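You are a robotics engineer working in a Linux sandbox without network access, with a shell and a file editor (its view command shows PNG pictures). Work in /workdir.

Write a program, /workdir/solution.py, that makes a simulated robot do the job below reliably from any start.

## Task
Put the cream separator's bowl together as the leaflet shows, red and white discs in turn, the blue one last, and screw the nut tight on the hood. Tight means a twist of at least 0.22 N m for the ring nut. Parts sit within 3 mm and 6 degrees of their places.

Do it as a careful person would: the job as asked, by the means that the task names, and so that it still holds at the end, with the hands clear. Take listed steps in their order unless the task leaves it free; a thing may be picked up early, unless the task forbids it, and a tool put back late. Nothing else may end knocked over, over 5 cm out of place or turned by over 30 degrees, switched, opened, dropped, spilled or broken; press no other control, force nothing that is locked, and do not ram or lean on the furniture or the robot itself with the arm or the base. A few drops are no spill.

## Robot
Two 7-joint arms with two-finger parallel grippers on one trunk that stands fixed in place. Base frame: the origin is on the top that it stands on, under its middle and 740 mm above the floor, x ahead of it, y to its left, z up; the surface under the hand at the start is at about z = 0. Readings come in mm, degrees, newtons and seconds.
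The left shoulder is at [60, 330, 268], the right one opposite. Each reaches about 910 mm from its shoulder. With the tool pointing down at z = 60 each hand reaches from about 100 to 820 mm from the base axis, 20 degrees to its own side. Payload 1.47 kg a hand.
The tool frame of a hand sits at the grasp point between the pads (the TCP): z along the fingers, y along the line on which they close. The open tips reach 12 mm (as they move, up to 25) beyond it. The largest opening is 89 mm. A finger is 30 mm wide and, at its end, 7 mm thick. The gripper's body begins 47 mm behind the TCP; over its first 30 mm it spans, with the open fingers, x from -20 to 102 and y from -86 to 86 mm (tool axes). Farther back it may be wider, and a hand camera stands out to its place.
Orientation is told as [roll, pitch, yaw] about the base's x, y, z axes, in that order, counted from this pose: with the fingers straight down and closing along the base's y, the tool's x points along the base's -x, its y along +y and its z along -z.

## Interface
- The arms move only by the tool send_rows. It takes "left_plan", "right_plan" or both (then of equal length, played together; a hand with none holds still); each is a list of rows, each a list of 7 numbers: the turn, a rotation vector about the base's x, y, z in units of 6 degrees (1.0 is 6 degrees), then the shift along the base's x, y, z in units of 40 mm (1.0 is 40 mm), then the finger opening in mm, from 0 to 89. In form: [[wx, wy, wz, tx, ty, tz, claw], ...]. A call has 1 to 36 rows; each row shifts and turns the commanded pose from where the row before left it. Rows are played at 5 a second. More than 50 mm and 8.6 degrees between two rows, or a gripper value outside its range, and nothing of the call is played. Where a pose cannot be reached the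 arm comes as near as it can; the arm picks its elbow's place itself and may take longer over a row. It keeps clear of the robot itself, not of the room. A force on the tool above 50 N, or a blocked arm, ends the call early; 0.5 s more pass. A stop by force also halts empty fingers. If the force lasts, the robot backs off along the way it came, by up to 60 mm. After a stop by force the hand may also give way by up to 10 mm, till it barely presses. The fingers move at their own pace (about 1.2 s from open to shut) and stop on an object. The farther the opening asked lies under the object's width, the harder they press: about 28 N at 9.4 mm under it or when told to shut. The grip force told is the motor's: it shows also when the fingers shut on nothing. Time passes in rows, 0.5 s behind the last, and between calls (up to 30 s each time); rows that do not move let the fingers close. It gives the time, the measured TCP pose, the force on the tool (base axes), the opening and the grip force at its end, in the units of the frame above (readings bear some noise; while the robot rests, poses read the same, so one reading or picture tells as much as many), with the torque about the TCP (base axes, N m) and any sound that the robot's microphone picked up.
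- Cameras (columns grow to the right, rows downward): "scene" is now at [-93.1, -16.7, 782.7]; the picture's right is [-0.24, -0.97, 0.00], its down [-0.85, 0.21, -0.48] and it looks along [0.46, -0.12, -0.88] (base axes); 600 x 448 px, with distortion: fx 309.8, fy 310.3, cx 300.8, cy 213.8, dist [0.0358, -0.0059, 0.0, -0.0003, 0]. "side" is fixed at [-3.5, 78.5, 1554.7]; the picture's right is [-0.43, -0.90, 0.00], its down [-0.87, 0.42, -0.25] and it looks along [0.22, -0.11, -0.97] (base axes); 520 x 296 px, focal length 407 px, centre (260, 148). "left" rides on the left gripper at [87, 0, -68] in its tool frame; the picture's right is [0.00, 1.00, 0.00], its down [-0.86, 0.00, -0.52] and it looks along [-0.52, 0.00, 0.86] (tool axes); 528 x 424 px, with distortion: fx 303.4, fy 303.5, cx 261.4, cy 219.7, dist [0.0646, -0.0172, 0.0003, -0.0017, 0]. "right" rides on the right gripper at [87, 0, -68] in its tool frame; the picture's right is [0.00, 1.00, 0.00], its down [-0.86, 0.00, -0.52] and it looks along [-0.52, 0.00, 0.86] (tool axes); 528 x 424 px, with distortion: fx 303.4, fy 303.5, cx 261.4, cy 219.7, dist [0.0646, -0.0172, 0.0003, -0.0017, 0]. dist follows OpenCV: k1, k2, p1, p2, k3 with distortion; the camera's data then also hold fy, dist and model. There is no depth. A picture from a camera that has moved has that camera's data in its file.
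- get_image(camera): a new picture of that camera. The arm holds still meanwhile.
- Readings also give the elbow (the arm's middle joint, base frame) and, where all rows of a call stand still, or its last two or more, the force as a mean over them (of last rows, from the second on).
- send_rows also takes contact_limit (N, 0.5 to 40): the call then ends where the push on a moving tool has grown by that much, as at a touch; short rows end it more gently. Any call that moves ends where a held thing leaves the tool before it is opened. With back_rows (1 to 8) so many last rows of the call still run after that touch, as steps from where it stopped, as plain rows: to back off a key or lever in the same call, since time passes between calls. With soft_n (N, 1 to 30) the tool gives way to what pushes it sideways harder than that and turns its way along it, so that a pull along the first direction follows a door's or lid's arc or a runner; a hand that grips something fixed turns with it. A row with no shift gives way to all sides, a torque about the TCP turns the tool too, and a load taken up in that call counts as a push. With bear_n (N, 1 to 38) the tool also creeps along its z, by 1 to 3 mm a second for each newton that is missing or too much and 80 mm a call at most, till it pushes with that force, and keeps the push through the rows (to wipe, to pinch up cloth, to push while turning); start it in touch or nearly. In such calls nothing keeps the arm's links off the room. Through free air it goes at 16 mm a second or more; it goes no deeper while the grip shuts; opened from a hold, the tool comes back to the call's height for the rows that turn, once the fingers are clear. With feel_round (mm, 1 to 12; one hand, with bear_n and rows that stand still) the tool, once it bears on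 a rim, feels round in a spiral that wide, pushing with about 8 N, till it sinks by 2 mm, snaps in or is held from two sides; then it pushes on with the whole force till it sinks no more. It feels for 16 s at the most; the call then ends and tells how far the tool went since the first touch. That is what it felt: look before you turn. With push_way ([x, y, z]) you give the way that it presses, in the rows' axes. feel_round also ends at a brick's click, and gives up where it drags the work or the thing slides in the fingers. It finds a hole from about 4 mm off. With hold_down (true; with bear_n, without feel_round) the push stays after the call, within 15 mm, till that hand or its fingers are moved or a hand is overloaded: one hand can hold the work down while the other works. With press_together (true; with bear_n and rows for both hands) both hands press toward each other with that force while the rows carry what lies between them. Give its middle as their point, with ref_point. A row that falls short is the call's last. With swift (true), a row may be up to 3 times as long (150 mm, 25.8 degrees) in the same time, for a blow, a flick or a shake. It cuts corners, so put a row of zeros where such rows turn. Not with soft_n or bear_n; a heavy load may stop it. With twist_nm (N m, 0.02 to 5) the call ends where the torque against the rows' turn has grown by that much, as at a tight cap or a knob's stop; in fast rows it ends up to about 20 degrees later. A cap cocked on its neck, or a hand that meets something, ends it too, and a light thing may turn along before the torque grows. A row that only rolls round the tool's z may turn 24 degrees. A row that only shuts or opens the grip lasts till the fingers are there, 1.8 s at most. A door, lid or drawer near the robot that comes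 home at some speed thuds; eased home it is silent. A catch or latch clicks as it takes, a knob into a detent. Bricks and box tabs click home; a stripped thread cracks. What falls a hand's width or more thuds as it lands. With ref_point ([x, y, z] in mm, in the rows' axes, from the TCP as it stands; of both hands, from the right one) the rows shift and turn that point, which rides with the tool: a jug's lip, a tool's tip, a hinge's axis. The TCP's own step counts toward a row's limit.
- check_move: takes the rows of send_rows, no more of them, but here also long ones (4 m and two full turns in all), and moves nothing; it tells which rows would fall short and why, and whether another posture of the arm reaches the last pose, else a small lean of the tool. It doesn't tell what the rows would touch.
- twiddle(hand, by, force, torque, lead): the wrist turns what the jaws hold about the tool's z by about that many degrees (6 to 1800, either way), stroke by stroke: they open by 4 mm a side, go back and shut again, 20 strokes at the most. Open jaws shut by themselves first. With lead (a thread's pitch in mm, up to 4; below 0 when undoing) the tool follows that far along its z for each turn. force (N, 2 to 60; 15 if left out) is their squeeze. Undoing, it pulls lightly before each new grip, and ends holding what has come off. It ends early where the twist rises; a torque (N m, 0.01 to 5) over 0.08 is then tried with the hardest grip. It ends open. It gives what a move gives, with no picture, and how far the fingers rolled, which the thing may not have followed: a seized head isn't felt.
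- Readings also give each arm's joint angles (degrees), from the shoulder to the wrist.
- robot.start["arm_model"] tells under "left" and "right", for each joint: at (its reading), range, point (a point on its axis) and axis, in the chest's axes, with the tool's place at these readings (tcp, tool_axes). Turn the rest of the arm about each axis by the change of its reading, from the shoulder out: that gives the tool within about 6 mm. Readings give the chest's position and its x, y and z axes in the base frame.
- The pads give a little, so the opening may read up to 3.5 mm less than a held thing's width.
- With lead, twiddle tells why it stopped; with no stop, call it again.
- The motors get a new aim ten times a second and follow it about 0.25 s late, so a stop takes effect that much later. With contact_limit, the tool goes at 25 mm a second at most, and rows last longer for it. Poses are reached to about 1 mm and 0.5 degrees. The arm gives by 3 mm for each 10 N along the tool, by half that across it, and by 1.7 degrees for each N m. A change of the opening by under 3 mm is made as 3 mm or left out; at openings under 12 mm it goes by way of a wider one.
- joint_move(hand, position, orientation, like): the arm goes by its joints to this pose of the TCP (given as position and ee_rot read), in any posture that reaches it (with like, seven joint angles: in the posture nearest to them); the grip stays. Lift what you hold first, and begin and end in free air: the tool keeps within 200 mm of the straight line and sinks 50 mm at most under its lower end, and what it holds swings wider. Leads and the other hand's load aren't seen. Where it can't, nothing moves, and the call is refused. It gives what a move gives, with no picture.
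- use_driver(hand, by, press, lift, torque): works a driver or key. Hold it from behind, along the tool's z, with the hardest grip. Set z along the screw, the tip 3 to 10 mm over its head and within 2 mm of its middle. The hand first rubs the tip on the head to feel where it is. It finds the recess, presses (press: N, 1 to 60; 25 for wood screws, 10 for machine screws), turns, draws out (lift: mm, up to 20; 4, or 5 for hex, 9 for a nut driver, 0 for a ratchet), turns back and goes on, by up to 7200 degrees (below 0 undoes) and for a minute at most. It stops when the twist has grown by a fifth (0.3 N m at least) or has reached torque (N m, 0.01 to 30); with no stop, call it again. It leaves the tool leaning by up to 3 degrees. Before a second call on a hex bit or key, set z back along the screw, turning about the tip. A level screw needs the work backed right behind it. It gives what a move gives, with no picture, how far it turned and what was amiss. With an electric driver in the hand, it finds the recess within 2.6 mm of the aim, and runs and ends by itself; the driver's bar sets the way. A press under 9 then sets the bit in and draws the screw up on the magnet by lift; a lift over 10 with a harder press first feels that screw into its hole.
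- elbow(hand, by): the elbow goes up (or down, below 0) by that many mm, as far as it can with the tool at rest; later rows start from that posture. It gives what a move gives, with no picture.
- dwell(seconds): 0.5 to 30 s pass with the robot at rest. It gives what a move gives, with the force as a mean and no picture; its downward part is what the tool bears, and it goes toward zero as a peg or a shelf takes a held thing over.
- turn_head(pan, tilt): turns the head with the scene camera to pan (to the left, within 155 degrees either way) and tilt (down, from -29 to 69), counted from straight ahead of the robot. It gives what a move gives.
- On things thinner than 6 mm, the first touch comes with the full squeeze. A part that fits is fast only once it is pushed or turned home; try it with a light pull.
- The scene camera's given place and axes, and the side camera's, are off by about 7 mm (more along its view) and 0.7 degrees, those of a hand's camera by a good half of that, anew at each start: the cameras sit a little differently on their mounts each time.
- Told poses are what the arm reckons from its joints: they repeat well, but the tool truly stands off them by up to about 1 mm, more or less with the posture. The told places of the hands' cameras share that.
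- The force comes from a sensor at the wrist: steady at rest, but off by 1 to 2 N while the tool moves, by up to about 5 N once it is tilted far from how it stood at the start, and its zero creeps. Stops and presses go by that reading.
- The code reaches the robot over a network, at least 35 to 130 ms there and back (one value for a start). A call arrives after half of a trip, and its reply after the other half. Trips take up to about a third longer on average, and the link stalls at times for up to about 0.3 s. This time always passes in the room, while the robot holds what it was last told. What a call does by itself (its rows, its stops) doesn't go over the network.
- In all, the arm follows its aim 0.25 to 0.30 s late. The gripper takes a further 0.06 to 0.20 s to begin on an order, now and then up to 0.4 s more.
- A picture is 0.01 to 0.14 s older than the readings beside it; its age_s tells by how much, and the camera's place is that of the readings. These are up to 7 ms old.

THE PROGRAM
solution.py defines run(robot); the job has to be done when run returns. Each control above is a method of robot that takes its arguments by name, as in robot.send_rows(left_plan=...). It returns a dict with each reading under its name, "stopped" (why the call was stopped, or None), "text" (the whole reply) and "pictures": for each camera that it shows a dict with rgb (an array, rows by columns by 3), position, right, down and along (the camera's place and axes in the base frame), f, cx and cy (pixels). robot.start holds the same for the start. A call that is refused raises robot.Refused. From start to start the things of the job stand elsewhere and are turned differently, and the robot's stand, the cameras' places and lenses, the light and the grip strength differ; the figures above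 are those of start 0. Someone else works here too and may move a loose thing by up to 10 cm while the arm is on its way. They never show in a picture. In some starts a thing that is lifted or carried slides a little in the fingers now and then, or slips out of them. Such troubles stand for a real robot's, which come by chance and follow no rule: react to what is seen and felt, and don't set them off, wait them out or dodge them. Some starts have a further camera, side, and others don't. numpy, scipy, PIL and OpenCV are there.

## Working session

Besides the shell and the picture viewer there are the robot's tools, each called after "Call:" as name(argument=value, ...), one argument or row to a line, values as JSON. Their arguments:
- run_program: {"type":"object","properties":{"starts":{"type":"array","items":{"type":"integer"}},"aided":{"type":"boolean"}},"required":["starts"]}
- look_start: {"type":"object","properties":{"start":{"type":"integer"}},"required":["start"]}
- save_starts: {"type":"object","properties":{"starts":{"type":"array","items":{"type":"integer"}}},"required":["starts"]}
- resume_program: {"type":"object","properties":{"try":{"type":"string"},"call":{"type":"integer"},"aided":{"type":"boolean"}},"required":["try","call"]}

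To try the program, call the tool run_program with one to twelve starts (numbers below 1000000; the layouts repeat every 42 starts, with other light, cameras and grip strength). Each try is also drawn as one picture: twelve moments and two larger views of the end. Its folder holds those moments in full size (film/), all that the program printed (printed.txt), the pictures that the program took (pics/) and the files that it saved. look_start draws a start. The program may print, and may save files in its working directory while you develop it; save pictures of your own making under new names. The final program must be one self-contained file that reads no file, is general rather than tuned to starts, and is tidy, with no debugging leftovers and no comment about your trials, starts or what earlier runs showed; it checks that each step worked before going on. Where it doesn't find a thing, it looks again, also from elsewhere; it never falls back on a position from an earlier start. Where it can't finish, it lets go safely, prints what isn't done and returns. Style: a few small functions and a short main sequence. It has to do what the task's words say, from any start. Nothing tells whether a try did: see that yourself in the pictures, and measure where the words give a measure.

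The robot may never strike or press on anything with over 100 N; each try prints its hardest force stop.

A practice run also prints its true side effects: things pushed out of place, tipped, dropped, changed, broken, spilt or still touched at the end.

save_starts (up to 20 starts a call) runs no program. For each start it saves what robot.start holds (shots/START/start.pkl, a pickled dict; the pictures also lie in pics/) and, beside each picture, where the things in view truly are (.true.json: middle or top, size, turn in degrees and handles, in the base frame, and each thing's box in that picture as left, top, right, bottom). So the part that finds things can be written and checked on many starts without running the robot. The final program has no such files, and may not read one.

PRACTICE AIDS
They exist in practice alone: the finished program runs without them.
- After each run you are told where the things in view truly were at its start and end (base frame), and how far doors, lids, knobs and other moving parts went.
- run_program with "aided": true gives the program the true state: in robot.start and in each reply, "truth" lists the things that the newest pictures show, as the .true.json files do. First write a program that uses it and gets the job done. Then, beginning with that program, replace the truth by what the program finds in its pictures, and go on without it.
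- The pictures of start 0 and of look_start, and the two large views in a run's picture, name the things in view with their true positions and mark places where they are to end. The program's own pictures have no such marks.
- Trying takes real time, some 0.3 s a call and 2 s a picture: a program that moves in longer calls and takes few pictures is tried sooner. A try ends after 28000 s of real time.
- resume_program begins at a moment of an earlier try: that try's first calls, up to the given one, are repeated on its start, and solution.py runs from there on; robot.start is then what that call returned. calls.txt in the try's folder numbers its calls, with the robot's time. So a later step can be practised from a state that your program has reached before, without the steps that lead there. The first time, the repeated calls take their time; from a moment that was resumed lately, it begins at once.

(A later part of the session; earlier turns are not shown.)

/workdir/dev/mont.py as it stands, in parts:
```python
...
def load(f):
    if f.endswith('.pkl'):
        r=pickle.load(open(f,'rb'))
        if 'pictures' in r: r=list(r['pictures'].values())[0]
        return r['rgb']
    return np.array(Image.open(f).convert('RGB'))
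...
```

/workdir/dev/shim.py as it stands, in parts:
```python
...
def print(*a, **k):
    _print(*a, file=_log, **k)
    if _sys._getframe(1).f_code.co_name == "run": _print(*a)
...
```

```bash
cd /workdir/dev && cat src/d_job.py
```

```text
# ---------------------------------------------------------------- planning a grip

def holds(part):
    """The ways to hold a part.

    The ring is taken by its wall, aslant, so that the hand passes the spindle. A fallen disc is
    taken across its rim, any other fallen part so steeply that the hand can stand it up again.
    """
    kind = part.kind
    if part.tilt < 60:
        for pitch, aside in grid([45], [-42.8, 42.8]) if kind is RING else grid([0, 15, -15, 27, -27], [0]):
            tip = np.array([-11 * np.sign(pitch), aside, FINGER_TIP])
            height = kind.grip + 4 * abs(heading(pitch)[1])
            yield Load(kind, tip - height * UP @ tool_axes(pitch, 0), pitch, kind.width)
    elif kind in DISCS:
        for pitch in (125, -125, 153, -153, 165, -165, 180):
            yield Load(kind, 5 * UP - 1.3 * UP @ tool_axes(pitch, 0), pitch, 73)
    else:
        height, depth = {CARRIER: (58, 19), HOOD: (108, 12), NUT: (19, 14)}[kind]
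        for pitch in (45, -45, -27, 63, 80):
            yield Load(kind, depth * UP - height * UP @ tool_axes(pitch, 0), pitch, kind.width)


def pose_for(load, part, yaw):
    """The pose, near that yaw, in which the hand has this hold on the part."""
    if part.tilt % 180:
        yaw += wrapped(2 * (part.lean - yaw)) / 2
    pitch = wrapped(load.pitch + np.copysign(part.tilt, heading(yaw - part.lean)[0]))
    return np.r_[part.place - tool_axes(pitch, yaw) @ load.foot, pitch, yaw]


def raised(pose, by):
    return pose + [0, 0, by, 0, 0]


def backed(pose, by=45):
    """The pose drawn back along the tool, till the fingers are clear of the part."""
    along = tool_axes(*pose[3:])[:, 2]
    return pose - np.r_[by * along / max(-along[2], 0.7), 0, 0]


def lookout(pose):
    return raised(backed(pose), max(LOOK_HEIGHT - backed(pose)[2], 0))


def stance(arm, load, part):
    """The clearest pose with this hold on the part, as a mark for it and the pose."""
    outward = bearing(part.place - arm.shoulder)
    twists = (part.lean - outward + np.array([0, 180])) % 360 if part.tilt % 180 else np.arange(30, 331, 10)
    poses = [pose_for(load, part, outward + twist) for twist in twists]
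    lift = max(CARRY_HEIGHT - part.place[2], 0)
    ways = np.array([np.linspace([p, backed(p)], [raised(p, lift), lookout(p)], 4) for p in poses])
    room = arm.room(ways.reshape(-1, 5), part.place).reshape(len(poses), -1).min(1)
    marks = np.minimum(room, ROOMY) * (1 + room.clip(0, 80) / 1000 - abs(twists - 180) / 1000)
    return marks.max(), poses[marks.argmax()]


def can_put_on(arm, load):
    steepest = {RING: 45, NUT: 0}.get(load.kind, 27)
    return abs(load.pitch) <= steepest and stance(arm, load, Part(load.kind, arm.spindle + 33 * UP))[0] > 8


def plan_grip(table, part):
    """Picks the arm, the hold and the yaw for a part, with an eye on putting it in."""
    options = []
    for arm in table.arms:
        for load in holds(part):
            mark, pose = stance(arm, load, part)
            if mark > 0:
                cost = 0.3 * abs(pose[3]) + 12 * (not can_put_on(arm, load)) + 0.01 * length(part.place - arm.shoulder)
                options.append((mark - cost, arm, load, pose[4]))
    print('plan', show(part), [(round(o[0]), o[1].hand, int(o[2].pitch), round(o[3])) for o in sorted(options, key=lambda o: -o[0])[:3]])
    return max(options, key=lambda option: option[0], default=[None] * 4)[1:]


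# ---------------------------------------------------------------- handling

def holding(arm):
    return bool(arm.load) and abs(arm.read("grip_width") - arm.load.width) < 5


def look_closely(arm, part):
    """The part as the hand's camera finds it now, or None if it isn't there like that."""
    arm.table.forget(part)
    arm.table.note(arm.view(), part)
    return best(p for p in arm.table.parts
                if p.kind is part.kind and length(p.place - part.place) < 20 and abs(p.tilt - part.tilt) < 15)


def grip(arm, load, part, yaw):
    """Closes the fingers on the part, if a last look finds it still there; tells whether they hold it."""
    arm.opening = min(load.width + (9 if part.kind is RING else 18), 89)
    if arm.slide(backed(pose_for(load, part, yaw)), contact_limit=4):
        return False
    seen = measure([arm.view()], part, (3, 3, 2, 2, 2) if part.place[2] else (3, 3))
    print('last look', show(seen))
    if seen.evidence < -1.5:
        arm.table.forget(part)
        return False
    arm.slide(pose_for(load, seen, yaw), contact_limit=4)
    arm.set_fingers(max(load.width - 14, 0))
    place, axes = arm.frame()
    arm.load = load._replace(foot=np.where([1, 0, 1], (seen.place - place) @ axes, load.foot))
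    arm.table.forget(part)
    return holding(arm)


def release(arm):
    if arm.load:
        arm.set_fingers(min(arm.load.width + (7 if arm.load.kind is RING else 16), 89))
        arm.load = None


def let_go(arm):
    """Opens the fingers, takes the hand up and looks at what is under it."""
    release(arm)
    pose = arm.pose()
    arm.slide(raised(pose, max(LOOK_HEIGHT + 20 - pose[2], 0)))
    arm.set_fingers(89)
    return arm.view()


def lift(arm):
    """Raises the load to the carrying height, gently at first; tells whether it came along."""
    place, axes = arm.frame()
    goal = raised(arm.pose(), max(CARRY_HEIGHT - (place + axes @ arm.load.foot)[2], 20))
    return not (arm.slide(raised(arm.pose(), 8), contact_limit=10) or arm.slide(goal, step=20)) and holding(arm)


def pick(table, part):
    """Tries to take the part; returns the arm that has it, or None."""
    arm, load, yaw = plan_grip(table, part)
    if not arm:
        table.forget(part)
        return None
    arm.opening = 89
    arm.travel(lookout(pose_for(load, part, yaw)))
    if length((part.place - arm.spindle)[:2]) > 30:
        part = look_closely(arm, part)
        print('seen', show(part))
    if part and grip(arm, load, part, yaw) and lift(arm):
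        return arm
    if part:
        table.note(let_go(arm))
    return None


def hand_over(giver):
    """Passes a disc that is held across its rim to the other hand, which takes it by the neck."""
    taker, kind = giver.other(), giver.load.kind
    load = next(holds(Part(kind, None)))
    offers = [Part(kind, row[:3], abs(giver.load.pitch) / 2, -giver.side * row[3])
              for row in grid([260, 320, 380, 440], [-150, -75, 0, 75, 150], [200, 330], [60, 90, 120])]
    part = max(offers, key=lambda p: min(stance(giver, giver.load, p)[0], stance(taker, load, p)[0]))
    given, taken = stance(giver, giver.load, part)[1], stance(taker, load, part)[1]
    print('offer', show(part), stance(giver, giver.load, part), stance(taker, load, part))
    giver.travel(giver.polar(280, -15, 260, 0, 180 - 45 * giver.side))
    giver.travel(given)
    taker.opening = 89
    taker.follow(taker.way_to(backed(taken, 80)))
    keeper, leaver = (taker, giver) if holding(giver) and grip(taker, load, part, taken[4]) else (giver, taker)
    release(leaver)
    leaver.slide(backed(leaver.pose(), 80))
    return keeper


def set_down(arm):
    """Stands the load on a free spot, where the arm nearer to the spindle can take it from straight above."""
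    table, load = arm.table, arm.load
    taker = min(table.arms, key=lambda a: length(a.spindle - a.shoulder))
    spots = arm.spindle + square(300, 40)
    marks = np.minimum(table.gap(spots), 90) - 0.05 * length(spots - arm.spindle)
    marks -= np.maximum(abs(length((spots - taker.shoulder)[:, :2]) - 430) - 150, 0)
    stances = [stance(arm, load, Part(load.kind, spot)) for spot in spots[np.argsort(-marks)[:25]]]
    goal = max(stances, key=lambda s: min(s[0], 20))[1]
    print('set down', goal, [round(s[0]) for s in stances])
    arm.travel(raised(goal, CARRY_HEIGHT))
    if holding(arm):
        arm.slide(raised(goal, -6), contact_limit=3)
    table.note(let_go(arm))


# ---------------------------------------------------------------- the job

def look_around(arm, place):
    """Pictures of the spindle from all sides."""
    away, views = place - arm.shoulder, []
    for twist, z in ((60, 200), (180, 200), (300, 200), (240, 270), (120, 270)):
        arm.travel(arm.polar(min(length(away[:2]), 640), arm.side * bearing(away), z, 0, twist))
        views.append(arm.view())
    return views


def calibrate(arm, place):
    """Learns from the base how the hand's camera sits and where this arm finds the spindle."""
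    views = look_around(arm, place)
    seen = np.array([next(likely_places(view, BASE, place + square(60, 3)), place) for view in views[:3]])
    bias = np.mean([(seen.mean(0) - p) @ view.tool[1] for p, view in zip(seen, views)], 0)
    guess = np.r_[bias, 0, 0, 0, seen.mean(0)[:2]]

    def pose(x, view):
        view.mount((guess + x)[:6])
        return np.r_[(guess + x)[6:], 0], np.eye(3)

    x, share, _ = fit(BASE, views, pose, (5, 5, 5, 0.5, 0.5, 0.5, 5, 5), (8, 6, 4, 3, 2, 2))
    print('cal', guess + x, share)
    if share < 0.7:
        raise Stuck("the spindle can't be measured")
    arm.camera_error, arm.spindle = (guess + x)[:6], np.r_[(guess + x)[6:], 0]


def centre(arm, goal):
    """The goal, corrected for how far the load has shifted in the fingers."""
    place, axes = arm.frame()
    views, expected = [arm.view()], Part(arm.load.kind, place + axes @ arm.load.foot)
    seen = measure(views, match(views, expected, square(10, 1)), (3, 3))
    off = seen.place - expected.place
    print('in hand', off, seen.evidence)
    return goal - np.r_[off, 0, 0] if seen.kind is RING or seen.evidence > 1 and length(off) > 3 else goal


def lower(arm, goal):
    """Lowers the load over the spindle, feeling for the way where it catches; returns how far it stays short."""
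    for tries_left in (2, 1, 0):
        arm.slide(raised(goal, -2), contact_limit=3)
        short = arm.pose()[2] - goal[2]
        if short < 4 or not holding(arm) or not tries_left:
            return short
        arm.send(arm.still(3), bear_n=4, feel_round=4, push_way=[0, 0, -1])
        goal = np.r_[arm.pose()[:2], goal[2:]]


def screw_down(arm):
    for _ in range(5):
        arm.state = arm.robot.twiddle(hand=arm.hand, by=900, force=15, torque=0.35, lead=2)
        if arm.state["stopped"]:
            return "torque" in arm.state["stopped"]
    return False


def on_spindle(arm, seated):
    """The part as it sits or hangs on the spindle, seen from all sides, or None."""
    views = look_around(arm, arm.spindle)
    guesses = [match(views, seated._replace(place=seated.place + rise * UP), grid(*[range(-6, 7, 2)] * 3))
               for rise in np.arange(6, 150 - seated.place[2], 12)]
    part = best(measure(views, guess, (3, 3, 3, 6, 6)) for guess in (seated, best(guesses)))
    print('on spindle', show(part))
    return part if part.evidence > 0 else None


def put_on(arm, seat):
    """Carries the load to the spindle and lets it down; returns the part as it then sits there, or None."""
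    kind = arm.load.kind
    seated = Part(kind, arm.spindle + seat * UP)
    lowest = {RING: 33, NUT: 141}.get(kind, max(seat, 55) if kind in DISCS else seat)
    goal = stance(arm, arm.load, Part(kind, arm.spindle + lowest * UP))[1]
    arm.travel(raised(goal, CARRY_HEIGHT - lowest))
    felt = False
    if holding(arm):
        goal = centre(arm, goal)
        arm.slide(raised(goal, CARRY_HEIGHT - lowest))
        short = lower(arm, goal)
        if short > 15 and holding(arm) and lift(arm):
            set_down(arm)
            return None
        felt = short < 4 and holding(arm) and (kind is not NUT or screw_down(arm))
    view = let_go(arm)
    print('rests', felt, show(measure([view], seated, (1, 1, 2, 1, 1))))
    if felt and measure([view], seated, (1, 1, 2, 1, 1)).evidence > 0.5:
        return seated
    arm.table.note(view)
    return on_spindle(arm, seated) or (seated if felt else None)


def fit_part(table, kind, seat):
    """Gets one part of this kind onto its seat; what slips, topples or catches is taken up again."""
    placed = None
    for _ in range(12):
        part, placed = placed or table.find(kind), None
        arm = pick(table, part)
        if arm and abs(arm.load.pitch) > 90:
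            set_down(hand_over(arm))
        elif arm and (part.tilt or not can_put_on(arm, arm.load)):
            set_down(arm)
        elif arm:
            placed = put_on(arm, seat)
        if placed and placed.place[2] < seat + 3 and not placed.tilt:
            return placed._replace(evidence=np.inf)
    raise Stuck(f"the {kind.name} doesn't go on")


def run(robot):
    table = Table(robot)
    try:
        table.find_bounds()
        table.glance()
        base = table.find(BASE)
        for arm in table.arms[::-1]:
            calibrate(arm, base.place)
        table.parts, table.built = [], [Part(BASE, arm.spindle, evidence=np.inf)]
        table.survey()
        dump(table)
        while table.steps:
            table.built.append(fit_part(table, *table.steps[0]))
            table.steps.pop(0)
    except Stuck as why:
        print(f"Not done: {why}.")
    for arm in table.arms:
        arm.park()
```

```bash
cd /workdir/dev && cat lg; W=330 ./lg 018_start5 . | sed -n '/^plan ring nut/,$p' | head -70
```

```text
#!/bin/bash
# lg RUN [grep pattern] 
sed -E 's/ +/ /g; s/\[ /[/g; s/ \]/]/g; s/\.0([],)])/\1/g; s/stopped in row [0-9]+ \((left|right) hand\): /STOP /' /workdir/runs/$1/log.txt | grep -E "${2:-.}" | cut -c1-${W:-260}
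plan ring nut [416.4 -187.3 0.] ev 2.9 [(22, 'right', 0, 172), (20, 'left', 0, 125), (9, 'right', -15, 172)]
[274] pick>travel>follow t502 r [416. -187.8 199.3] [-0.2 -0.1 171.8] F [-0.1 0.1 0.3] w 88.7 J [-11 -17 31 137 11 58 21] E [23 -295 561] 
[275] pick>look_closely>view p060 [('ring nut', [416, -186, 8], 0, 0)]
seen ring nut [416.1 -185.6 0.] ev 1.6
[276] pick>grip>slide t508 r [416.3 -185.3 74.1] [0.3 -0.1 171.8] F [0.2 0. 0.1] w 54.0 J [-12 0 34 146 0 34 31] E [109 -310 561] 
[277] pick>grip>view p061 [('ring nut', [416, -186, 8], 0, 0)]
last look ring nut [415.5 -186. 0.] ev 1.8
[278] pick>grip>slide t511 r [415.7 -186.1 28.7] [-0.2 -0.2 171.7] F [0.3 -0.3 0.] w 54.0 J [-11 9 32 147 -10 26 38] E [154 -320 550] 
[279] pick>grip>set_fingers t512 r [415.7 -186.1 28.8] [-0.2 -0.1 171.7] F [0.1 -0.3 0.2] w 35.6 J [-11 9 32 147 -10 26 38] E [154 -320 550] 
[280] pick>lift>slide t514 r [415.2 -186.2 36.9] [-0.2 -0.2 171.7] F [0.1 -0.2 -0.9] w 35.6 J [-12 7 33 147 -8 27 36] E [145 -319 553] 
[281] pick>lift>slide t516 r [416.2 -186. 193.8] [0.2 0. 171.8] F [0.1 -0.1 -0.9] w 35.6 J [-14 -17 34 137 11 58 21] E [25 -291 561] 
[282] put_on>travel>follow t518 r [376.1 -138.2 263.3] [0. 0.2 -164.3] F [0.1 -0.1 -0.8] w 35.6 J [-5 -25 31 131 13 70 4] E [-19 -296 553] 
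[283] put_on>travel>follow t519 r [330. -98.9 193.7] [0.1 -0.1 -139.5] F [0.4 -0.3 -0.8] w 35.6 J [4 -24 34 142 15 59 -13] E [-21 -307 554] 
[284] put_on>centre>view p062 [('bowl hood', [330, -101, 80], 0, 28), ('ring nut', [330, -99, 173], 0, 165)]
in hand [-0.1 -0.1 0.] 2.6558112382722787
[285] fit_part>put_on>slide t520 r [330.5 -99.1 194.2] [0.1 -0.1 -139.1] F [0.4 -0.1 -0.6] w 35.6 J [4 -24 34 142 15 59 -13] E [-21 -307 554] 
[286] put_on>lower>slide t522 r [330. -99.4 170.8] [-0.3 0.1 -139.5] F [0.4 0.1 0.5] w 35.3 J [4 -22 34 145 15 54 -13] E [-11 -306 556] STOP CONTACT
[287] fit_part>put_on>screw_down t576 r [330.2 -99.6 163.3] [-0.1 -0.4 39.5] F [0. 0.1 -0.1] w 52.7 J [-12 -28 51 145 26 56 160] E [-35 -267 543] fingers rolled: 900.0 | strokes: 6
[288] fit_part>put_on>screw_down t640 r [330.1 -99.4 156.7] [0. 0.3 38.6] F [0.3 0. 0.1] w 51.7 J [-13 -26 52 145 25 55 162] E [-28 -268 546] fingers rolled: 900.0 | strokes: 6
[289] fit_part>put_on>screw_down t688 r [329.9 -99.5 156.6] [0.1 0.1 168.5] F [0.4 0.2 0.3] w 52.4 J [-13 -27 52 145 26 55 32] E [-31 -266 544] fingers rolled: 204.0 | strokes: 6 | stopped: the twist at the wrist rose to the torque asked for
[290] let_go>release>set_fingers t689 r [329.9 -99.5 156.6] [0.1 0.1 168.5] F [0.2 0.1 0.3] w 52.4 J [-13 -27 52 145 26 55 32] E [-31 -266 544] 
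[291] put_on>let_go>slide t690 r [329.7 -99.8 219.8] [0.1 0.2 168.5] F [0.3 0. -0.1] w 52.4 J [-11 -32 46 139 24 67 31] E [-55 -269 536] 
[292] put_on>let_go>set_fingers t692 r [329.8 -99.8 219.7] [0.1 0.2 168.5] F [0.6 0.1 -0.3] w 88.7 J [-11 -32 46 139 24 67 31] E [-55 -269 536] 
[293] put_on>let_go>view p063 [('bowl hood', [330, -100, 80], 0, 28), ('ring nut', [330, -100, 140], 0, 132)]
rests True ring nut [331.3 -99.2 130.5] ev 0.2
[294] look_around>travel>follow t694 r [330.1 -99. 210.] [0.1 0.1 134.5] F [0.5 0. 0.3] w 88.7 J [-19 -36 52 139 30 68 60] E [-64 -244 524] 
[295] look_around>travel>follow t696 r [329.9 -98.9 199.6] [-0.1 -0.1 100.5] F [0.1 0. 0.3] w 88.7 J [-26 -41 58 140 37 70 89] E [-76 -215 507] 
[296] look_around>travel>follow t697 r [329.9 -99.1 199.6] [-0.1 -0.1 100.6] F [0.5 0.3 0.3] w 88.7 J [10 -24 29 142 13 59 109] E [-18 -318 555] 
[297] on_spindle>look_around>view p064 [('bowl hood', [330, -100, 80], 0, 28), ('ring nut', [330, -100, 140], 0, 132)]
[298] look_around>travel>follow t699 r [329.9 -98.8 199.9] [-0.2 -0.1 140.4] F [0.3 0.2 0.] w 88.7 J [16 -22 23 142 10 59 72] E [-9 -329 558] 
[299] look_around>travel>follow t701 r [329.7 -98.9 199.5] [0.2 0.2 -179.6] F [0.4 0. 0.] w 88.7 J [22 -21 17 142 7 59 34] E [-1 -339 559] 
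[300] look_around>travel>follow t703 r [330.5 -99.3 200.] [0. -0.2 -139.2] F [0.5 0.2 0.] w 88.7 J [29 -20 11 142 4 59 -4] E [7 -347 560] 
[301] on_spindle>look_around>view p065 [('bowl hood', [330, -100, 80], 0, 28), ('ring nut', [330, -100, 140], 0, 132)]
[302] look_around>travel>follow t705 r [330.4 -99.5 200.] [0.2 -0.2 -99.2] F [0.5 -0.2 -0.1] w 88.7 J [34 -20 6 142 2 58 -42] E [13 -356 561] 
[303] look_around>travel>follow t707 r [330.5 -99.4 199.7] [-0.6 0. -59.4] F [0.2 0.1 -0.3] w 88.7 J [40 -20 0 142 0 59 -80] E [22 -362 561] 
[304] look_around>travel>follow t709 r [329.8 -98.6 200.7] [0.5 -0.1 -19.5] F [0.4 -0.1 0.1] w 88.7 J [49 -21 -8 142 -3 58 -118] E [28 -377 560] 
[305] on_spindle>look_around>view p066 [('bowl hood', [330, -100, 80], 0, 28), ('ring nut', [330, -100, 140], 0, 132)]
[306] look_around>travel>follow t711 r [329.8 -99.2 239.] [-0.1 0. -53.] F [0.4 0. 0.1] w 88.7 J [43 -23 -2 137 -1 65 -86] E [14 -375 559] 
[307] look_around>travel>follow t713 r [330.6 -99.1 270.] [0.1 0.2 -79.4] F [0.4 -0.1 -0.1] w 88.7 J [38 -24 2 133 1 70 -61] E [4 -372 557] 
[308] on_spindle>look_around>view p067 [('bowl hood', [330, -100, 80], 0, 28), ('ring nut', [330, -100, 140], 0, 132)]
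[309] look_around>travel>follow t715 r [330.2 -99. 269.7] [-0.1 0.1 -119.5] F [0.6 0. 0.] w 88.7 J [31 -24 8 133 3 71 -23] E [-5 -361 557] 
[310] look_around>travel>follow t717 r [330.2 -99.2 270.6] [-0.2 0. -159.5] F [0.5 0.5 0.] w 88.7 J [24 -24 14 133 6 71 14] E [-14 -350 556] 
[311] look_around>travel>follow t719 r [330.3 -99.6 269.1] [0.2 0.1 160.5] F [0.5 0.4 -0.3] w 88.7 J [17 -25 20 133 9 71 52] E [-23 -336 554] 
[312] on_spindle>look_around>view p068 [('bowl hood', [330, -100, 80], 0, 28), ('ring nut', [330, -100, 140], 0, 132)]
on spindle ring nut [331.6 -99.4 130.9] tilt 6 lean 173 ev 1.2
plan ring nut [331.6 -99.4 130.9] tilt 6 lean 173 ev 1.2 [(25, 'right', 0, 173), (24, 'left', 0, 173), (12, 'right', -15, 173)]
[313] pick>travel>follow t721 r [324.8 -98. 204.3] [0. 5.6 173.1] F [0.5 0.2 -0.1] w 88.7 J [20 -26 22 145 7 56 44] E [-28 -341 552] 
[314] pick>grip>slide t722 r [324.2 -98.9 204.2] [0. 5.6 173.1] F [0.3 0.1 0.] w 54.0 J [20 -26 22 146 7 56 43] E [-28 -341 552] 
[315] pick>grip>view p069 [('bowl hood', [330, -100, 80], 0, 28), ('ring nut', [330, -100, 140], 0, 132)]
last look ring nut [332.8 -99.2 132.2] tilt 7 lean -171 ev 1.3
[316] pick>grip>slide t725 r [329.4 -100. 161.6] [-0.1 6.3 -171.4] F [0.3 0.5 0.] w 54.0 J [22 -22 20 151 6 45 29] E [-8 -339 558] 
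[317] pick>grip>set_fingers t726 r [329.3 -99.6 161.8] [-0.1 6.4 -170.9] F [0. 1.7 0.3] w 36.0 J [23 -22 20 151 6 45 28] E [-8 -339 558] 
[318] pick>lift>slide t728 r [329.3 -99.6 161.8] [-0.1 6.3 -171.] F [0.1 0.6 0.4] w 36.0 J [23 -22 20 151 6 45 28] E [-8 -339 558] STOP CONTACT
[319] let_go>release>set_fingers t729 r [329.3 -99.7 161.8] [-0.1 6.3 -171.] F [0.4 0.1 0.2] w 52.4 J [23 -22 20 151 6 45 28] E [-8 -339 558] 
[320] pick>let_go>slide t730 r [329.3 -99.9 220.2] [-0.1 6.3 -171.] F [0.4 0.4 -0.2] w 52.4 J [23 -28 18 145 6 56 27] E [-31 -351 551] 
[321] pick>let_go>set_fingers t732 r [329.3 -99.9 220.1] [-0.1 6.3 -171.] F [0. 0.5 0.] w 88.7 J [23 -28 18 145 6 56 27] E [-31 -351 551] 
[322] pick>let_go>view p070 [('bowl hood', [330, -100, 80], 0, 28), ('ring nut', [330, -100, 140], 0, 132)]
plan ring nut [251. -812.5 0.] ev 0.4 [(26, 'right', 0, 112), (9, 'right', -15, 112), (7, 'right', 15, 52)]
[323] pick>travel>follow t734 r [382.8 -367.1 210.9] [0.1 3.7 155.4] F [0.5 -0.1 -0.2] w 88.7 J [-1 -31 -4 149 -4 58 22] E [-45 -332 547] 
[324] pick>travel>follow t736 r [343.6 -597.4 204.5] [0. 1.3 129.6] F [0.4 0.3 0.] w 88.7 J [-18 -16 -24 136 -8 57 14] E [20 -340 563] 
[325] pick>travel>follow t738 r [250.7 -812.3 200.5] [0.1 0. 111.6] F [0.3 0.2 0.1] w 88.7 J [-33 13 -39 108 9 61 -7] E [133 -416 544] 
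[326] pick>look_closely>view p071 []
seen None
plan ring nut [145.5 -815. 18.4] tilt 91 lean 58 ev 1.0 [(2, 'right', 80, 238), (-6, 'right', -45, 58), (-8, 'right', 63, 238)]
[327] pick>travel>follow t741 r [216.5 -806.1 200.4] [0. -4. 158.3] F [0.7 0.2 0.] w 88.7 J [-38 11 -35 110 4 64 -52] E [120 -415 547] 
[328] pick>travel>follow t743 r [188.6 -798.1 200.1] [-0.3 -7.1 -161.4] F [0.5 -0.1 0.2] w 88.7 J [-40 6 -33 116 -5 59 -89] E [97 -398 555] 
[329] pick>travel>follow t745 r [161. -789. 200.3] [0.2 -10.5 -121.7] F [0.3 0.3 0.4] w 88.7 J [-40 -4 -34 127 -13 49 -125] E [60 -368 563] 
[330] pick>look_closely>view p072 []
seen ring nut [158.3 -824.3 18.2] tilt 90 lean 154 ev 0.6
[331] pick>grip>slide t751 r [147.1 -800.1 86.] [-85.9 -48.8 -70.1] F [1.6 0.1 -0.3] w 54.0 J [-24 48 -28 112 -59 80 -71] E [276 -455 429] STOP CONTACT
```

```bash
cd /workdir/dev && W=330 ./lg 018_start7 'screw_down|lower|rests|on spindle' | tail -14; echo; W=330 ./lg 018_start4 'screw_down|lower|rests|on spindle' | tail -8;  echo; W=330 ./lg 018_start6 'screw_down|lower|rests|on spindle' | tail -8
```

```text
[263] put_on>lower>slide t457 r [330.5 -199.7 120.9] [0.1 -0.3 -154.3] F [-0.1 0. 0.6] w 31.6 J [15 -24 11 159 6 45 -5] E [-13 -340 556] STOP CONTACT
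rests True red disc [329.8 -199.8 73.3] ev 1.4
[281] put_on>lower>slide t489 r [331. -199.6 127.9] [-0.2 0.3 -154.2] F [0.3 0.1 0.8] w 31.9 J [15 -26 11 159 7 46 -5] E [-20 -342 554] STOP CONTACT
rests True white disc [330.3 -199.9 81.1] ev 2.6
[301] put_on>lower>slide t526 l [328.9 -200.5 138.] [0. 0.1 116.8] F [-0.4 -0.3 0.7] w 30.4 J [24 40 51 92 -33 65 20] E [237 205 472] STOP CONTACT
rests True blue disc [328.7 -200.7 88.6] ev 2.6
[321] put_on>lower>slide t562 r [331. -199.7 143.7] [0.1 0. -154.6] F [0.6 0.8 -1.5] w 43.2 J [14 -28 12 157 7 50 -6] E [-31 -340 551] STOP CONTACT
rests True hood [330.8 -199.5 26.7] ev 3.2
[337] put_on>lower>slide t587 r [330.2 -199.8 171.4] [0.1 0.4 -154.3] F [0.6 0.1 0.4] w 34.5 J [14 -31 12 155 7 56 -6] E [-48 -345 545] STOP CONTACT
[338] fit_part>put_on>screw_down t641 r [329.9 -199.7 167.] [-0.8 0.1 25.4] F [0.4 0.7 -0.1] w 51.6 J [-19 -40 43 154 29 62 156] E [-80 -243 516] fingers rolled: 900.0 | strokes: 6
[339] fit_part>put_on>screw_down t706 r [329.9 -200. 161.9] [-0.3 -0.1 25.4] F [0.3 0.9 -0.1] w 51.6 J [-19 -40 43 154 30 60 156] E [-78 -246 518] fingers rolled: 900.0 | strokes: 6
[340] fit_part>put_on>screw_down t730 r [330. -199.8 161.5] [0.1 0.4 114.5] F [0.5 0.4 0.1] w 51.6 J [0 -32 26 155 16 56 78] E [-56 -307 541] fingers rolled: 84.0 | strokes: 3 | stopped: the twist at the wrist rose to the torque asked for
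rests True ring nut [330.4 -200.6 128.9] ev -0.3
on spindle ring nut [331.7 -200.3 130.] tilt 6 lean 165 ev 0.7

[276] put_on>lower>slide t518 r [375.2 -190.8 142.4] [0.1 0.4 -156.3] F [1. -0.5 -2.4] w 42.8 J [12 -18 12 150 5 47 -4] E [18 -327 563] STOP CONTACT
rests True hood [376.1 -190.4 28.1] ev 4.2
[294] put_on>lower>slide t548 r [374.4 -191.3 170.8] [-0.1 0.1 -156.2] F [1.1 -0.6 -0.3] w 35.2 J [12 -21 11 147 5 53 -4] E [3 -332 560] STOP CONTACT
[295] fit_part>put_on>screw_down t603 r [374.5 -190.9 165.9] [-0.1 0.2 23.2] F [1.3 -0.1 -0.1] w 53.2 J [-23 -28 45 146 23 56 162] E [-21 -255 544] fingers rolled: 900.0 | strokes: 6
[296] fit_part>put_on>screw_down t667 r [374.6 -191.2 161.6] [0.7 0.1 22.5] F [1.5 -0.5 0.] w 52.9 J [-22 -27 44 147 23 55 162] E [-17 -258 546] fingers rolled: 900.0 | strokes: 6
[297] fit_part>put_on>screw_down t692 r [374.7 -190.7 161.1] [-0.1 -1. 119.4] F [1. -0.4 -0.7] w 52.0 J [-3 -21 26 148 13 52 74] E [-2 -303 558] fingers rolled: 83.0 | strokes: 3 | stopped: the twist at the wrist rose to the torque asked for
rests True ring nut [375.5 -191.6 130.6] ev -0.2
on spindle ring nut [374.3 -190.7 131.3] ev 4.0

rests True hood [330.9 99.7 27.3] ev 4.1
[392] put_on>lower>slide t708 l [330.5 99.6 167.5] [-0.3 0. 139.8] F [0.7 0.2 -0.6] w 34.6 J [-14 -29 52 144 26 57 -21] E [-39 263 541] 
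[393] fit_part>put_on>screw_down t771 l [330. 100. 166.2] [-0.5 -0.6 139.] F [0.3 -0.1 0.] w 52.9 J [16 -19 24 145 9 53 -7] E [7 323 561] fingers rolled: 900.0 | strokes: 7
[394] fit_part>put_on>screw_down t835 l [330.2 100. 166.6] [-1.1 -1. 138.3] F [0.4 0.2 0.1] w 51.8 J [21 -18 19 145 6 53 -6] E [14 329 562] fingers rolled: 900.0 | strokes: 7
[395] fit_part>put_on>screw_down t898 l [330.4 99. 169.9] [-1.7 -1.3 138.2] F [0.6 0.1 0.6] w 52.6 J [22 -18 19 144 5 54 -5] E [15 330 562] fingers rolled: 900.0 | strokes: 7
[396] fit_part>put_on>screw_down t920 l [326.8 89.7 172.2] [-1. -0.5 157.6] F [0.9 0.2 0.1] w 0.0 J [20 -18 22 144 7 54 14] E [12 327 562] fingers rolled: 160.0 | strokes: 2 | stopped: the grip shut on nothing
rests False ring nut [331.2 99.9 131.9] ev 1.7
on spindle ring nut [330.9 100. 131.4] ev 5.2
```

```bash
cd /workdir/dev && W=300 ./lg 018_start6 . | sed -n '/^plan ring nut/,$p' | grep -v 'travel>follow' | head -90; ls ../runs/018_start6 | head -5; ls ../runs/018_start6 | grep -v pkl
```

```text
plan ring nut [440.8 69. 0.] ev 3.1 [(13, 'left', 0, 146), (12, 'right', 0, 196), (9, 'left', -15, 146)]
[293] travel>park>follow t531 r [308.5 -171.8 246.6] [0. -0.1 -134.9] F [0.3 -0.1 -0.2] w 88.6 J [14 -37 15 145 10 71 -22] E [-77 -350 532] 
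[294] travel>park>follow t533 r [216.2 -376.6 298.8] [0.2 -0.4 -160.6] F [0.5 0. -0.1] w 88.6 J [-4 -66 -6 150 -6 96 -26] E [-187 -318 433] 
[295] travel>park>follow t535 r [173.7 -575.5 350.2] [-0.1 -0.2 174.8] F [0.3 0.1 0.] w 88.6 J [-14 -50 -30 130 -23 96 -31] E [-137 -309 490] 
[299] pick>look_closely>view p065 [('ring nut', [442, 70, 8], 0, 0)]
seen ring nut [442.2 69.1 0.] ev 2.4
[300] pick>grip>slide t547 l [441.9 69.2 73.2] [0.3 -0.3 145.4] F [0.4 0.2 0.] w 53.6 J [-18 21 52 128 -25 42 18] E [200 331 531] 
[301] pick>grip>view p066 [('ring nut', [442, 70, 8], 0, 0)]
last look ring nut [441.9 69.4 0.] ev 2.5
[302] pick>grip>slide t550 l [442.2 69.3 29.1] [-0.1 0. 145.4] F [0.4 0.3 0.2] w 53.6 J [-12 27 45 129 -33 36 23] E [229 327 513] 
[303] pick>grip>set_fingers t551 l [442.1 69.4 29.] [0. 0. 145.4] F [0.7 0.3 0.3] w 36.0 J [-12 27 45 129 -33 36 23] E [229 327 513] 
[304] pick>lift>slide t552 l [441.9 69.6 36.8] [0. 0. 145.4] F [0.1 0.3 -1.1] w 36.0 J [-13 26 46 129 -31 37 22] E [224 328 517] 
[305] pick>lift>slide t554 l [441.4 69.6 149.8] [-0.1 0.1 145.4] F [0.5 -0.1 0.3] w 21.6 J [-26 8 62 126 -10 51 7] E [141 318 554] STOP the held thing left the tool
[306] let_go>release>set_fingers t555 l [441.6 69.6 149.5] [-0.1 0.1 145.4] F [0.4 0.3 0.1] w 51.5 J [-26 9 62 126 -10 51 7] E [142 319 554] 
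[307] pick>let_go>slide t557 l [441.1 69.9 220.5] [-0.1 0.1 145.4] F [0.8 0.3 -0.3] w 51.5 J [-29 -2 62 120 2 62 -2] E [93 295 562] 
[308] pick>let_go>set_fingers t558 l [441.3 69.4 220.6] [-0.1 0.1 145.4] F [0.2 0.1 0.] w 88.9 J [-29 -2 63 119 2 62 -2] E [94 295 562] 
[309] pick>let_go>view p067 [('ring nut', [452, 25, 17], 90, -5)]
plan ring nut [447. 16.9 17.4] tilt 92 lean 67 ev 1.3 [(-3, 'right', 80, 247), (-5, 'left', 80, 247), (-9, 'left', 63, 247)]
[310] travel>park>follow t560 l [369.8 279.6 253.] [0. 0. 155.5] F [0.2 0. -0.3] w 88.9 J [-27 -38 30 141 18 73 -33] E [-54 241 528] 
[311] travel>park>follow t562 l [281. 437.1 298.3] [0.1 0.1 169.4] F [0.6 0.2 0.] w 88.9 J [-40 -48 9 143 7 84 -45] E [-76 207 503] 
[312] travel>park>follow t564 l [174.2 574.4 350.1] [0.1 0.2 -175.2] F [0.3 0.3 0.1] w 88.9 J [-51 -41 -9 131 -6 90 -53] E [-44 216 523] 
[316] pick>look_closely>view p068 [('ring nut', [452, 25, 17], 90, -5)]
seen ring nut [448.4 16.8 17.8] tilt 93 lean 66 ev 1.9
[317] pick>grip>slide t577 r [462.1 46.4 75.4] [-0.1 -13.3 -114.4] F [0.2 -0.1 0.1] w 53.6 J [38 35 8 92 -10 66 -15] E [221 -194 478] 
[318] pick>grip>view p069 [('ring nut', [452, 25, 17], 90, -5)]
last look ring nut [448.6 16.2 17.6] tilt 94 lean 66 ev 2.4
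[319] pick>grip>slide t580 r [457.5 37.1 29.7] [0.2 -13.8 -114.] F [0.2 -0.2 0.3] w 53.6 J [38 38 8 96 -12 60 -14] E [230 -188 467] 
[320] pick>grip>set_fingers t581 r [457.5 37.2 29.8] [0.2 -13.8 -114.] F [0. 0. 0.5] w 36.0 J [38 38 8 96 -12 60 -14] E [230 -188 467] 
[321] pick>lift>slide t582 r [457.7 36.9 37.7] [-0.3 -13.9 -113.9] F [0. -0.5 -0.7] w 36.0 J [38 37 8 96 -11 61 -15] E [229 -190 469] 
[322] pick>lift>slide t585 r [457.8 36.4 177.2] [-0.2 -13.8 -113.8] F [-0.1 -0.2 -0.9] w 36.0 J [37 27 10 88 -9 79 -17] E [197 -216 506] 
set down [242.5 -74.4 21.9 80. 385.7] [-8, -8, -8, -8, -15, -8, -8, -8, -16, -8, -8, -8, -8, -8, -8, -8, -8, -8, -8, -8, -8, -7, -8, -8, -7]
[327] fit_part>set_down>slide t600 r [242.4 -74.3 40.1] [-0.5 79.9 25.3] F [-0.6 -1.8 -0.9] w 36.0 J [35 54 7 92 13 112 -167] E [276 -170 397] STOP CONTACT
[328] let_go>release>set_fingers t602 r [242.3 -74.3 40.1] [-0.5 80. 25.3] F [-0.5 -1.4 0.5] w 51.8 J [35 54 7 92 13 112 -167] E [276 -170 397] 
[329] set_down>let_go>slide t604 r [242.9 -74.9 220.3] [-0.4 79.9 25.3] F [-0.3 -1.7 0.5] w 51.8 J [32 33 10 95 17 129 -161] E [228 -213 484] 
[330] set_down>let_go>set_fingers t605 r [242.9 -74.8 220.1] [-0.4 80. 25.3] F [-0.2 -1.7 0.3] w 88.9 J [32 34 10 95 17 129 -161] E [228 -213 484] 
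[331] set_down>let_go>view p070 [('ring nut', [230, -81, 8], 180, 0)]
plan ring nut [103.8 -550.6 17.9] tilt 90 lean -20 ev 0.5 [(-14, 'right', 80, 160), (-20, 'right', 63, 160), (-27, 'right', -45, -20)]
[337] pick>look_closely>view p071 []
seen None
plan ring nut [157.2 -564.9 0.] ev 0.1 [(20, 'right', 0, 112), (11, 'right', -15, 112), (8, 'right', 15, 22)]
[339] pick>look_closely>view p072 []
seen None
plan ring nut [105.1 -590.8 18.9] tilt 90 lean 58 ev 1.1 [(-16, 'right', 80, 238)]
[344] pick>look_closely>view p073 []
seen ring nut [116.2 -592.7 18.8] tilt 90 lean -27 ev 0.5
[345] pick>grip>slide t634 r [142.3 -605.9 76.9] [0. -10.6 153.2] F [0.3 0.2 -0.1] w 54.0 J [-72 -13 3 158 -9 44 -35] E [57 -314 565] 
[346] pick>grip>view p074 []
last look ring nut [113.5 -593.6 19.3] tilt 91 lean -27 ev -inf
[347] pick>let_go>slide t636 r [142.3 -605.3 220.6] [0.1 -10.3 153.2] F [0.4 0. -0.3] w 54.0 J [-71 -30 3 145 -6 73 -40] E [31 -235 549] 
[348] pick>let_go>set_fingers t637 r [142.3 -605.4 220.5] [0.1 -10.3 153.2] F [0.5 0.2 -0.2] w 88.9 J [-71 -30 3 145 -6 73 -40] E [31 -235 549] 
[349] pick>let_go>view p075 []
plan ring nut [147.6 -590.3 18.1] tilt 90 lean 56 ev 1.0 []
[350] glance>park>follow t639 r [174.6 -574.8 350.] [-0.2 0. 174.9] F [0.1 -0.3 -0.2] w 88.9 J [-64 -40 0 131 0 89 -60] E [-5 -196 526] 
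[351] survey>glance>head_view p076 
[354] find>survey>view p077 []
[357] find>survey>view p078 []
[360] find>survey>view p079 [('ring nut', [230, -81, 8], 180, 0)]
[361] travel>park>follow t654 l [385.1 120.9 365.] [0. 18.4 65.4] F [0.6 -0.1 0.3] w 88.9 J [6 -19 13 114 22 86 -99] E [13 323 562] 
[362] travel>park>follow t656 l [407. 328.3 359.1] [0.2 12.1 105.] F [0.5 -0.3 0.1] w 88.9 J [-11 -27 2 122 13 84 -85] E [-24 312 553] 
[363] travel>park>follow t658 l [320.7 495.1 354.9] [-0.3 5.7 145.2] F [0.8 -0.2 0.3] w 88.9 J [-28 -35 -6 128 2 84 -68] E [-52 276 538] 
[364] travel>park>follow t660 l [174. 574.3 350.] [0.4 0.4 -175.] F [0.5 -0.1 0.2] w 88.9 J [-46 -42 -12 131 -8 90 -50] E [-56 225 521] 
[367] find>survey>view p080 []
[370] find>survey>view p081 []
[373] find>survey>view p082 []
plan ring nut [231.1 -81.6 0.] ev 3.6 [(26, 'left', 0, 113), (21, 'right', 0, 235), (10, 'right', -15, 215)]
[374] travel>park>follow t675 r [372.3 -95.8 365.] [0.1 19. -60.3] F [0.5 0.6 0.] w 88.9 J [-9 -20 27 113 28 89 -104] E [9 -298 559] 
[375] travel>park>follow t677 r [409.4 -311.9 360.] [0. 12.4 -102.] F [0.4 0.1 -0.5] w 88.9 J [-26 -28 16 121 20 86 -92] E [-16 -277 551] 
[376] travel>park>follow t679 r [326. -489.6 355.] [0. 6.3 -143.7] F [0.3 0. -0.1] w 88.9 J [-42 -34 5 127 9 85 -75] E [-27 -244 539] 
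[377] travel>park>follow t681 r [173.4 -574.5 350.3] [-0.1 0.1 175.] F [0.6 -0.3 0.] w 88.9 J [-61 -40 -2 131 -1 89 -58] E [-14 -199 525] 
[381] pick>look_closely>view p083 [('ring nut', [230, -81, 8], 180, 0)]
seen ring nut [230.2 -81. 0.] ev 2.7
[382] pick>grip>slide t694 l [230.9 -80.3 72.8] [-0.4 -0.4 112.5] F [0.3 -0.1 0.6] w 53.6 J [-46 -26 113 131 35 44 -25] E [-7 191 523] 
[383] pick>grip>view p084 [('ring nut', [230, -81, 8], 180, 0)]
last look ring nut [229.7 -81. 0.] ev 3.2
[384] pick>grip>slide t697 l [229.8 -81.1 28.5] [0.2 0. 112.4] F [0.3 -0.2 0.6] w 53.6 J [-54 -31 123 131 43 39 -31] E [-7 163 505] 
[385] pick>grip>set_fingers t698 l [229.8 -81.1 28.5] [0.2 0. 112.4] F [0.4 0. 0.6] w 34.9 J [-54 -31 123 131 43 39 -31] E [-7 163 505] 
[386] pick>lift>slide t699 l [229.6 -80.6 36.6] [-0.2 0.2 112.4] F [0.6 -0.2 -0.8] w 34.9 J [-52 -30 121 132 42 40 -30] E [-9 169 509] 
[387] pick>lift>slide t702 l [229.5 -81.7 193.9] [0.1 -0.1 112.5] F [0.4 -0.3 -0.4] w 34.9 J [-18 -18 81 125 20 60 -16] E [-1 256 550] 
[390] put_on>centre>view p085 [('bowl hood', [331, 99, 80], 0, 28), ('ring nut', [330, 100, 173], 179, 165)]
in hand [-0.3 0.2 0.] 2.798871953220854
[391] fit_part>put_on>slide t706 l [330.9 99.2 193.1] [0.4 0.1 139.3] F [0.7 -0.1 -0.6] w 34.9 J [-13 -31 49 142 26 62 -22] E [-48 264 537] 
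[392] put_on>lower>slide t708 l [330.5 99.6 167.5] [-0.3 0. 139.8] F [0.7 0.2 -0.6] w 34.6 J [-14 -29 52 144 26 57 -21] E [-39 263 541] 
[393] fit_part>put_on>screw_down t771 l [330. 100. 166.2] [-0.5 -0.6 139.] F [0.3 -0.1 0.] w 52.9 J [16 -19 24 145 9 53 -7] E [7 323 561] fingers rolled: 900.0 | strokes: 7
[394] fit_part>put_on>screw_down t835 l [330.2 100. 166.6] [-1.1 -1. 138.3] F [0.4 0.2 0.1] w 51.8 J [21 -18 19 145 6 53 -6] E [14 329 562] fingers rolled: 900.0 | strokes: 7
[395] fit_part>put_on>screw_down t898 l [330.4 99. 169.9] [-1.7 -1.3 138.2] F [0.6 0.1 0.6] w 52.6 J [22 -18 19 144 5 54 -5] E [15 330 562] fingers rolled: 900.0 | strokes: 7
[396] fit_part>put_on>screw_down t920 l [326.8 89.7 172.2] [-1. -0.5 157.6] F [0.9 0.2 0.1] w 0.0 J [20 -18 22 144 7 54 14] E [12 327 562] fingers rolled: 160.0 | strokes: 2 | stopped: the grip shut on nothing
[397] let_go>release>set_fingers t921 l [327.2 90.1 172.] [-1. -0.4 157.6] F [0.5 0.5 0.2] w 52.6 J [20 -18 22 144 7 54 14] E [12 327 562] 
[398] put_on>let_go>slide t923 l [326.6 90.5 220.5] [0. -0.6 157.5] F [0.9 0.1 0.] w 52.6 J [20 -22 20 138 8 63 12] E [-6 335 558] 
[399] put_on>let_go>set_fingers t924 l [326.6 90.5 220.4] [0. -0.7 157.5] F [0.7 0.2 0.1] w 88.9 J [20 -22 20 138 8 63 12] E [-6 335 558] 
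[400] put_on>let_go>view p086 [('bowl hood', [330, 99, 80], 0, 28), ('ring nut', [330, 100, 140], 180, 132)]
calls.txt
film
film.png
log.txt
p001_scene.pkl
calls.txt
film
film.png
log.txt
pics
printed.txt
solution.py
```

```bash
cd /workdir/dev && cat mont.py; python3 - <<'E'
import pickle, numpy as np, cv2
from PIL import Image
ims=[]
for n in ['p066_left','p084_left','p069_right','p085_left']:
    d=pickle.load(open(f'../runs/018_start6/{n}.pkl','rb'))
    cam=n.split('_')[1]
    rgb=d['pictures'][cam]['rgb']
    t=[t for t in d['truth'] if t['name']=='ring nut'][0]
    print(t)
    ims.append(cv2.resize(rgb[150:424,140:390],None,fx=2,fy=2,interpolation=cv2.INTER_CUBIC))
Image.fromarray(np.hstack(ims)).save('/tmp/nut.png')
E
```

```text
import sys,pickle,numpy as np,cv2
from PIL import Image
def load(f):
    if f.endswith('.pkl'):
        r=pickle.load(open(f,'rb'))
        if 'pictures' in r: r=list(r['pictures'].values())[0]
        return r['rgb']
    return np.array(Image.open(f).convert('RGB'))
def mont(ims,cols,out='/workdir/dev/m.png',scale=1):
    ims=[cv2.resize(i,None,fx=scale,fy=scale,interpolation=cv2.INTER_CUBIC if scale>1 else cv2.INTER_AREA) for i in ims]
    h=max(i.shape[0] for i in ims); w=max(i.shape[1] for i in ims)
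    rows=(len(ims)+cols-1)//cols
    W=np.zeros((rows*h,cols*w,3),np.uint8)
    for k,i in enumerate(ims): W[k//cols*h:k//cols*h+i.shape[0],k%cols*w:k%cols*w+i.shape[1]]=i
    Image.fromarray(W).save(out)
if __name__=='__main__':
    mont([load(f) for f in sys.argv[4:]],int(sys.argv[2]),sys.argv[1],float(sys.argv[3]))
{'name': 'ring nut', 'centre': [442.0, 70.0, 8.0], 'size': [36.0, 34.0, 16.0], 'yaw': -57.0, 'tilt': 0, 'foot_top_z': [0.0, 16.0]}
{'name': 'ring nut', 'centre': [230.0, -81.0, 8.0], 'size': [36.0, 34.0, 16.0], 'yaw': -137.0, 'tilt': 180, 'foot_top_z': [0.0, 16.0]}
{'name': 'ring nut', 'centre': [452.0, 25.0, 17.0], 'size': [36.0, 34.0, 16.0], 'yaw': 157.0, 'tilt': 90, 'foot_top_z': [-5.0, 40.0]}
{'name': 'ring nut', 'centre': [330.0, 100.0, 173.0], 'size': [36.0, 34.0, 16.0], 'yaw': -110.0, 'tilt': 179, 'foot_top_z': [165.0, 181.0]}
```

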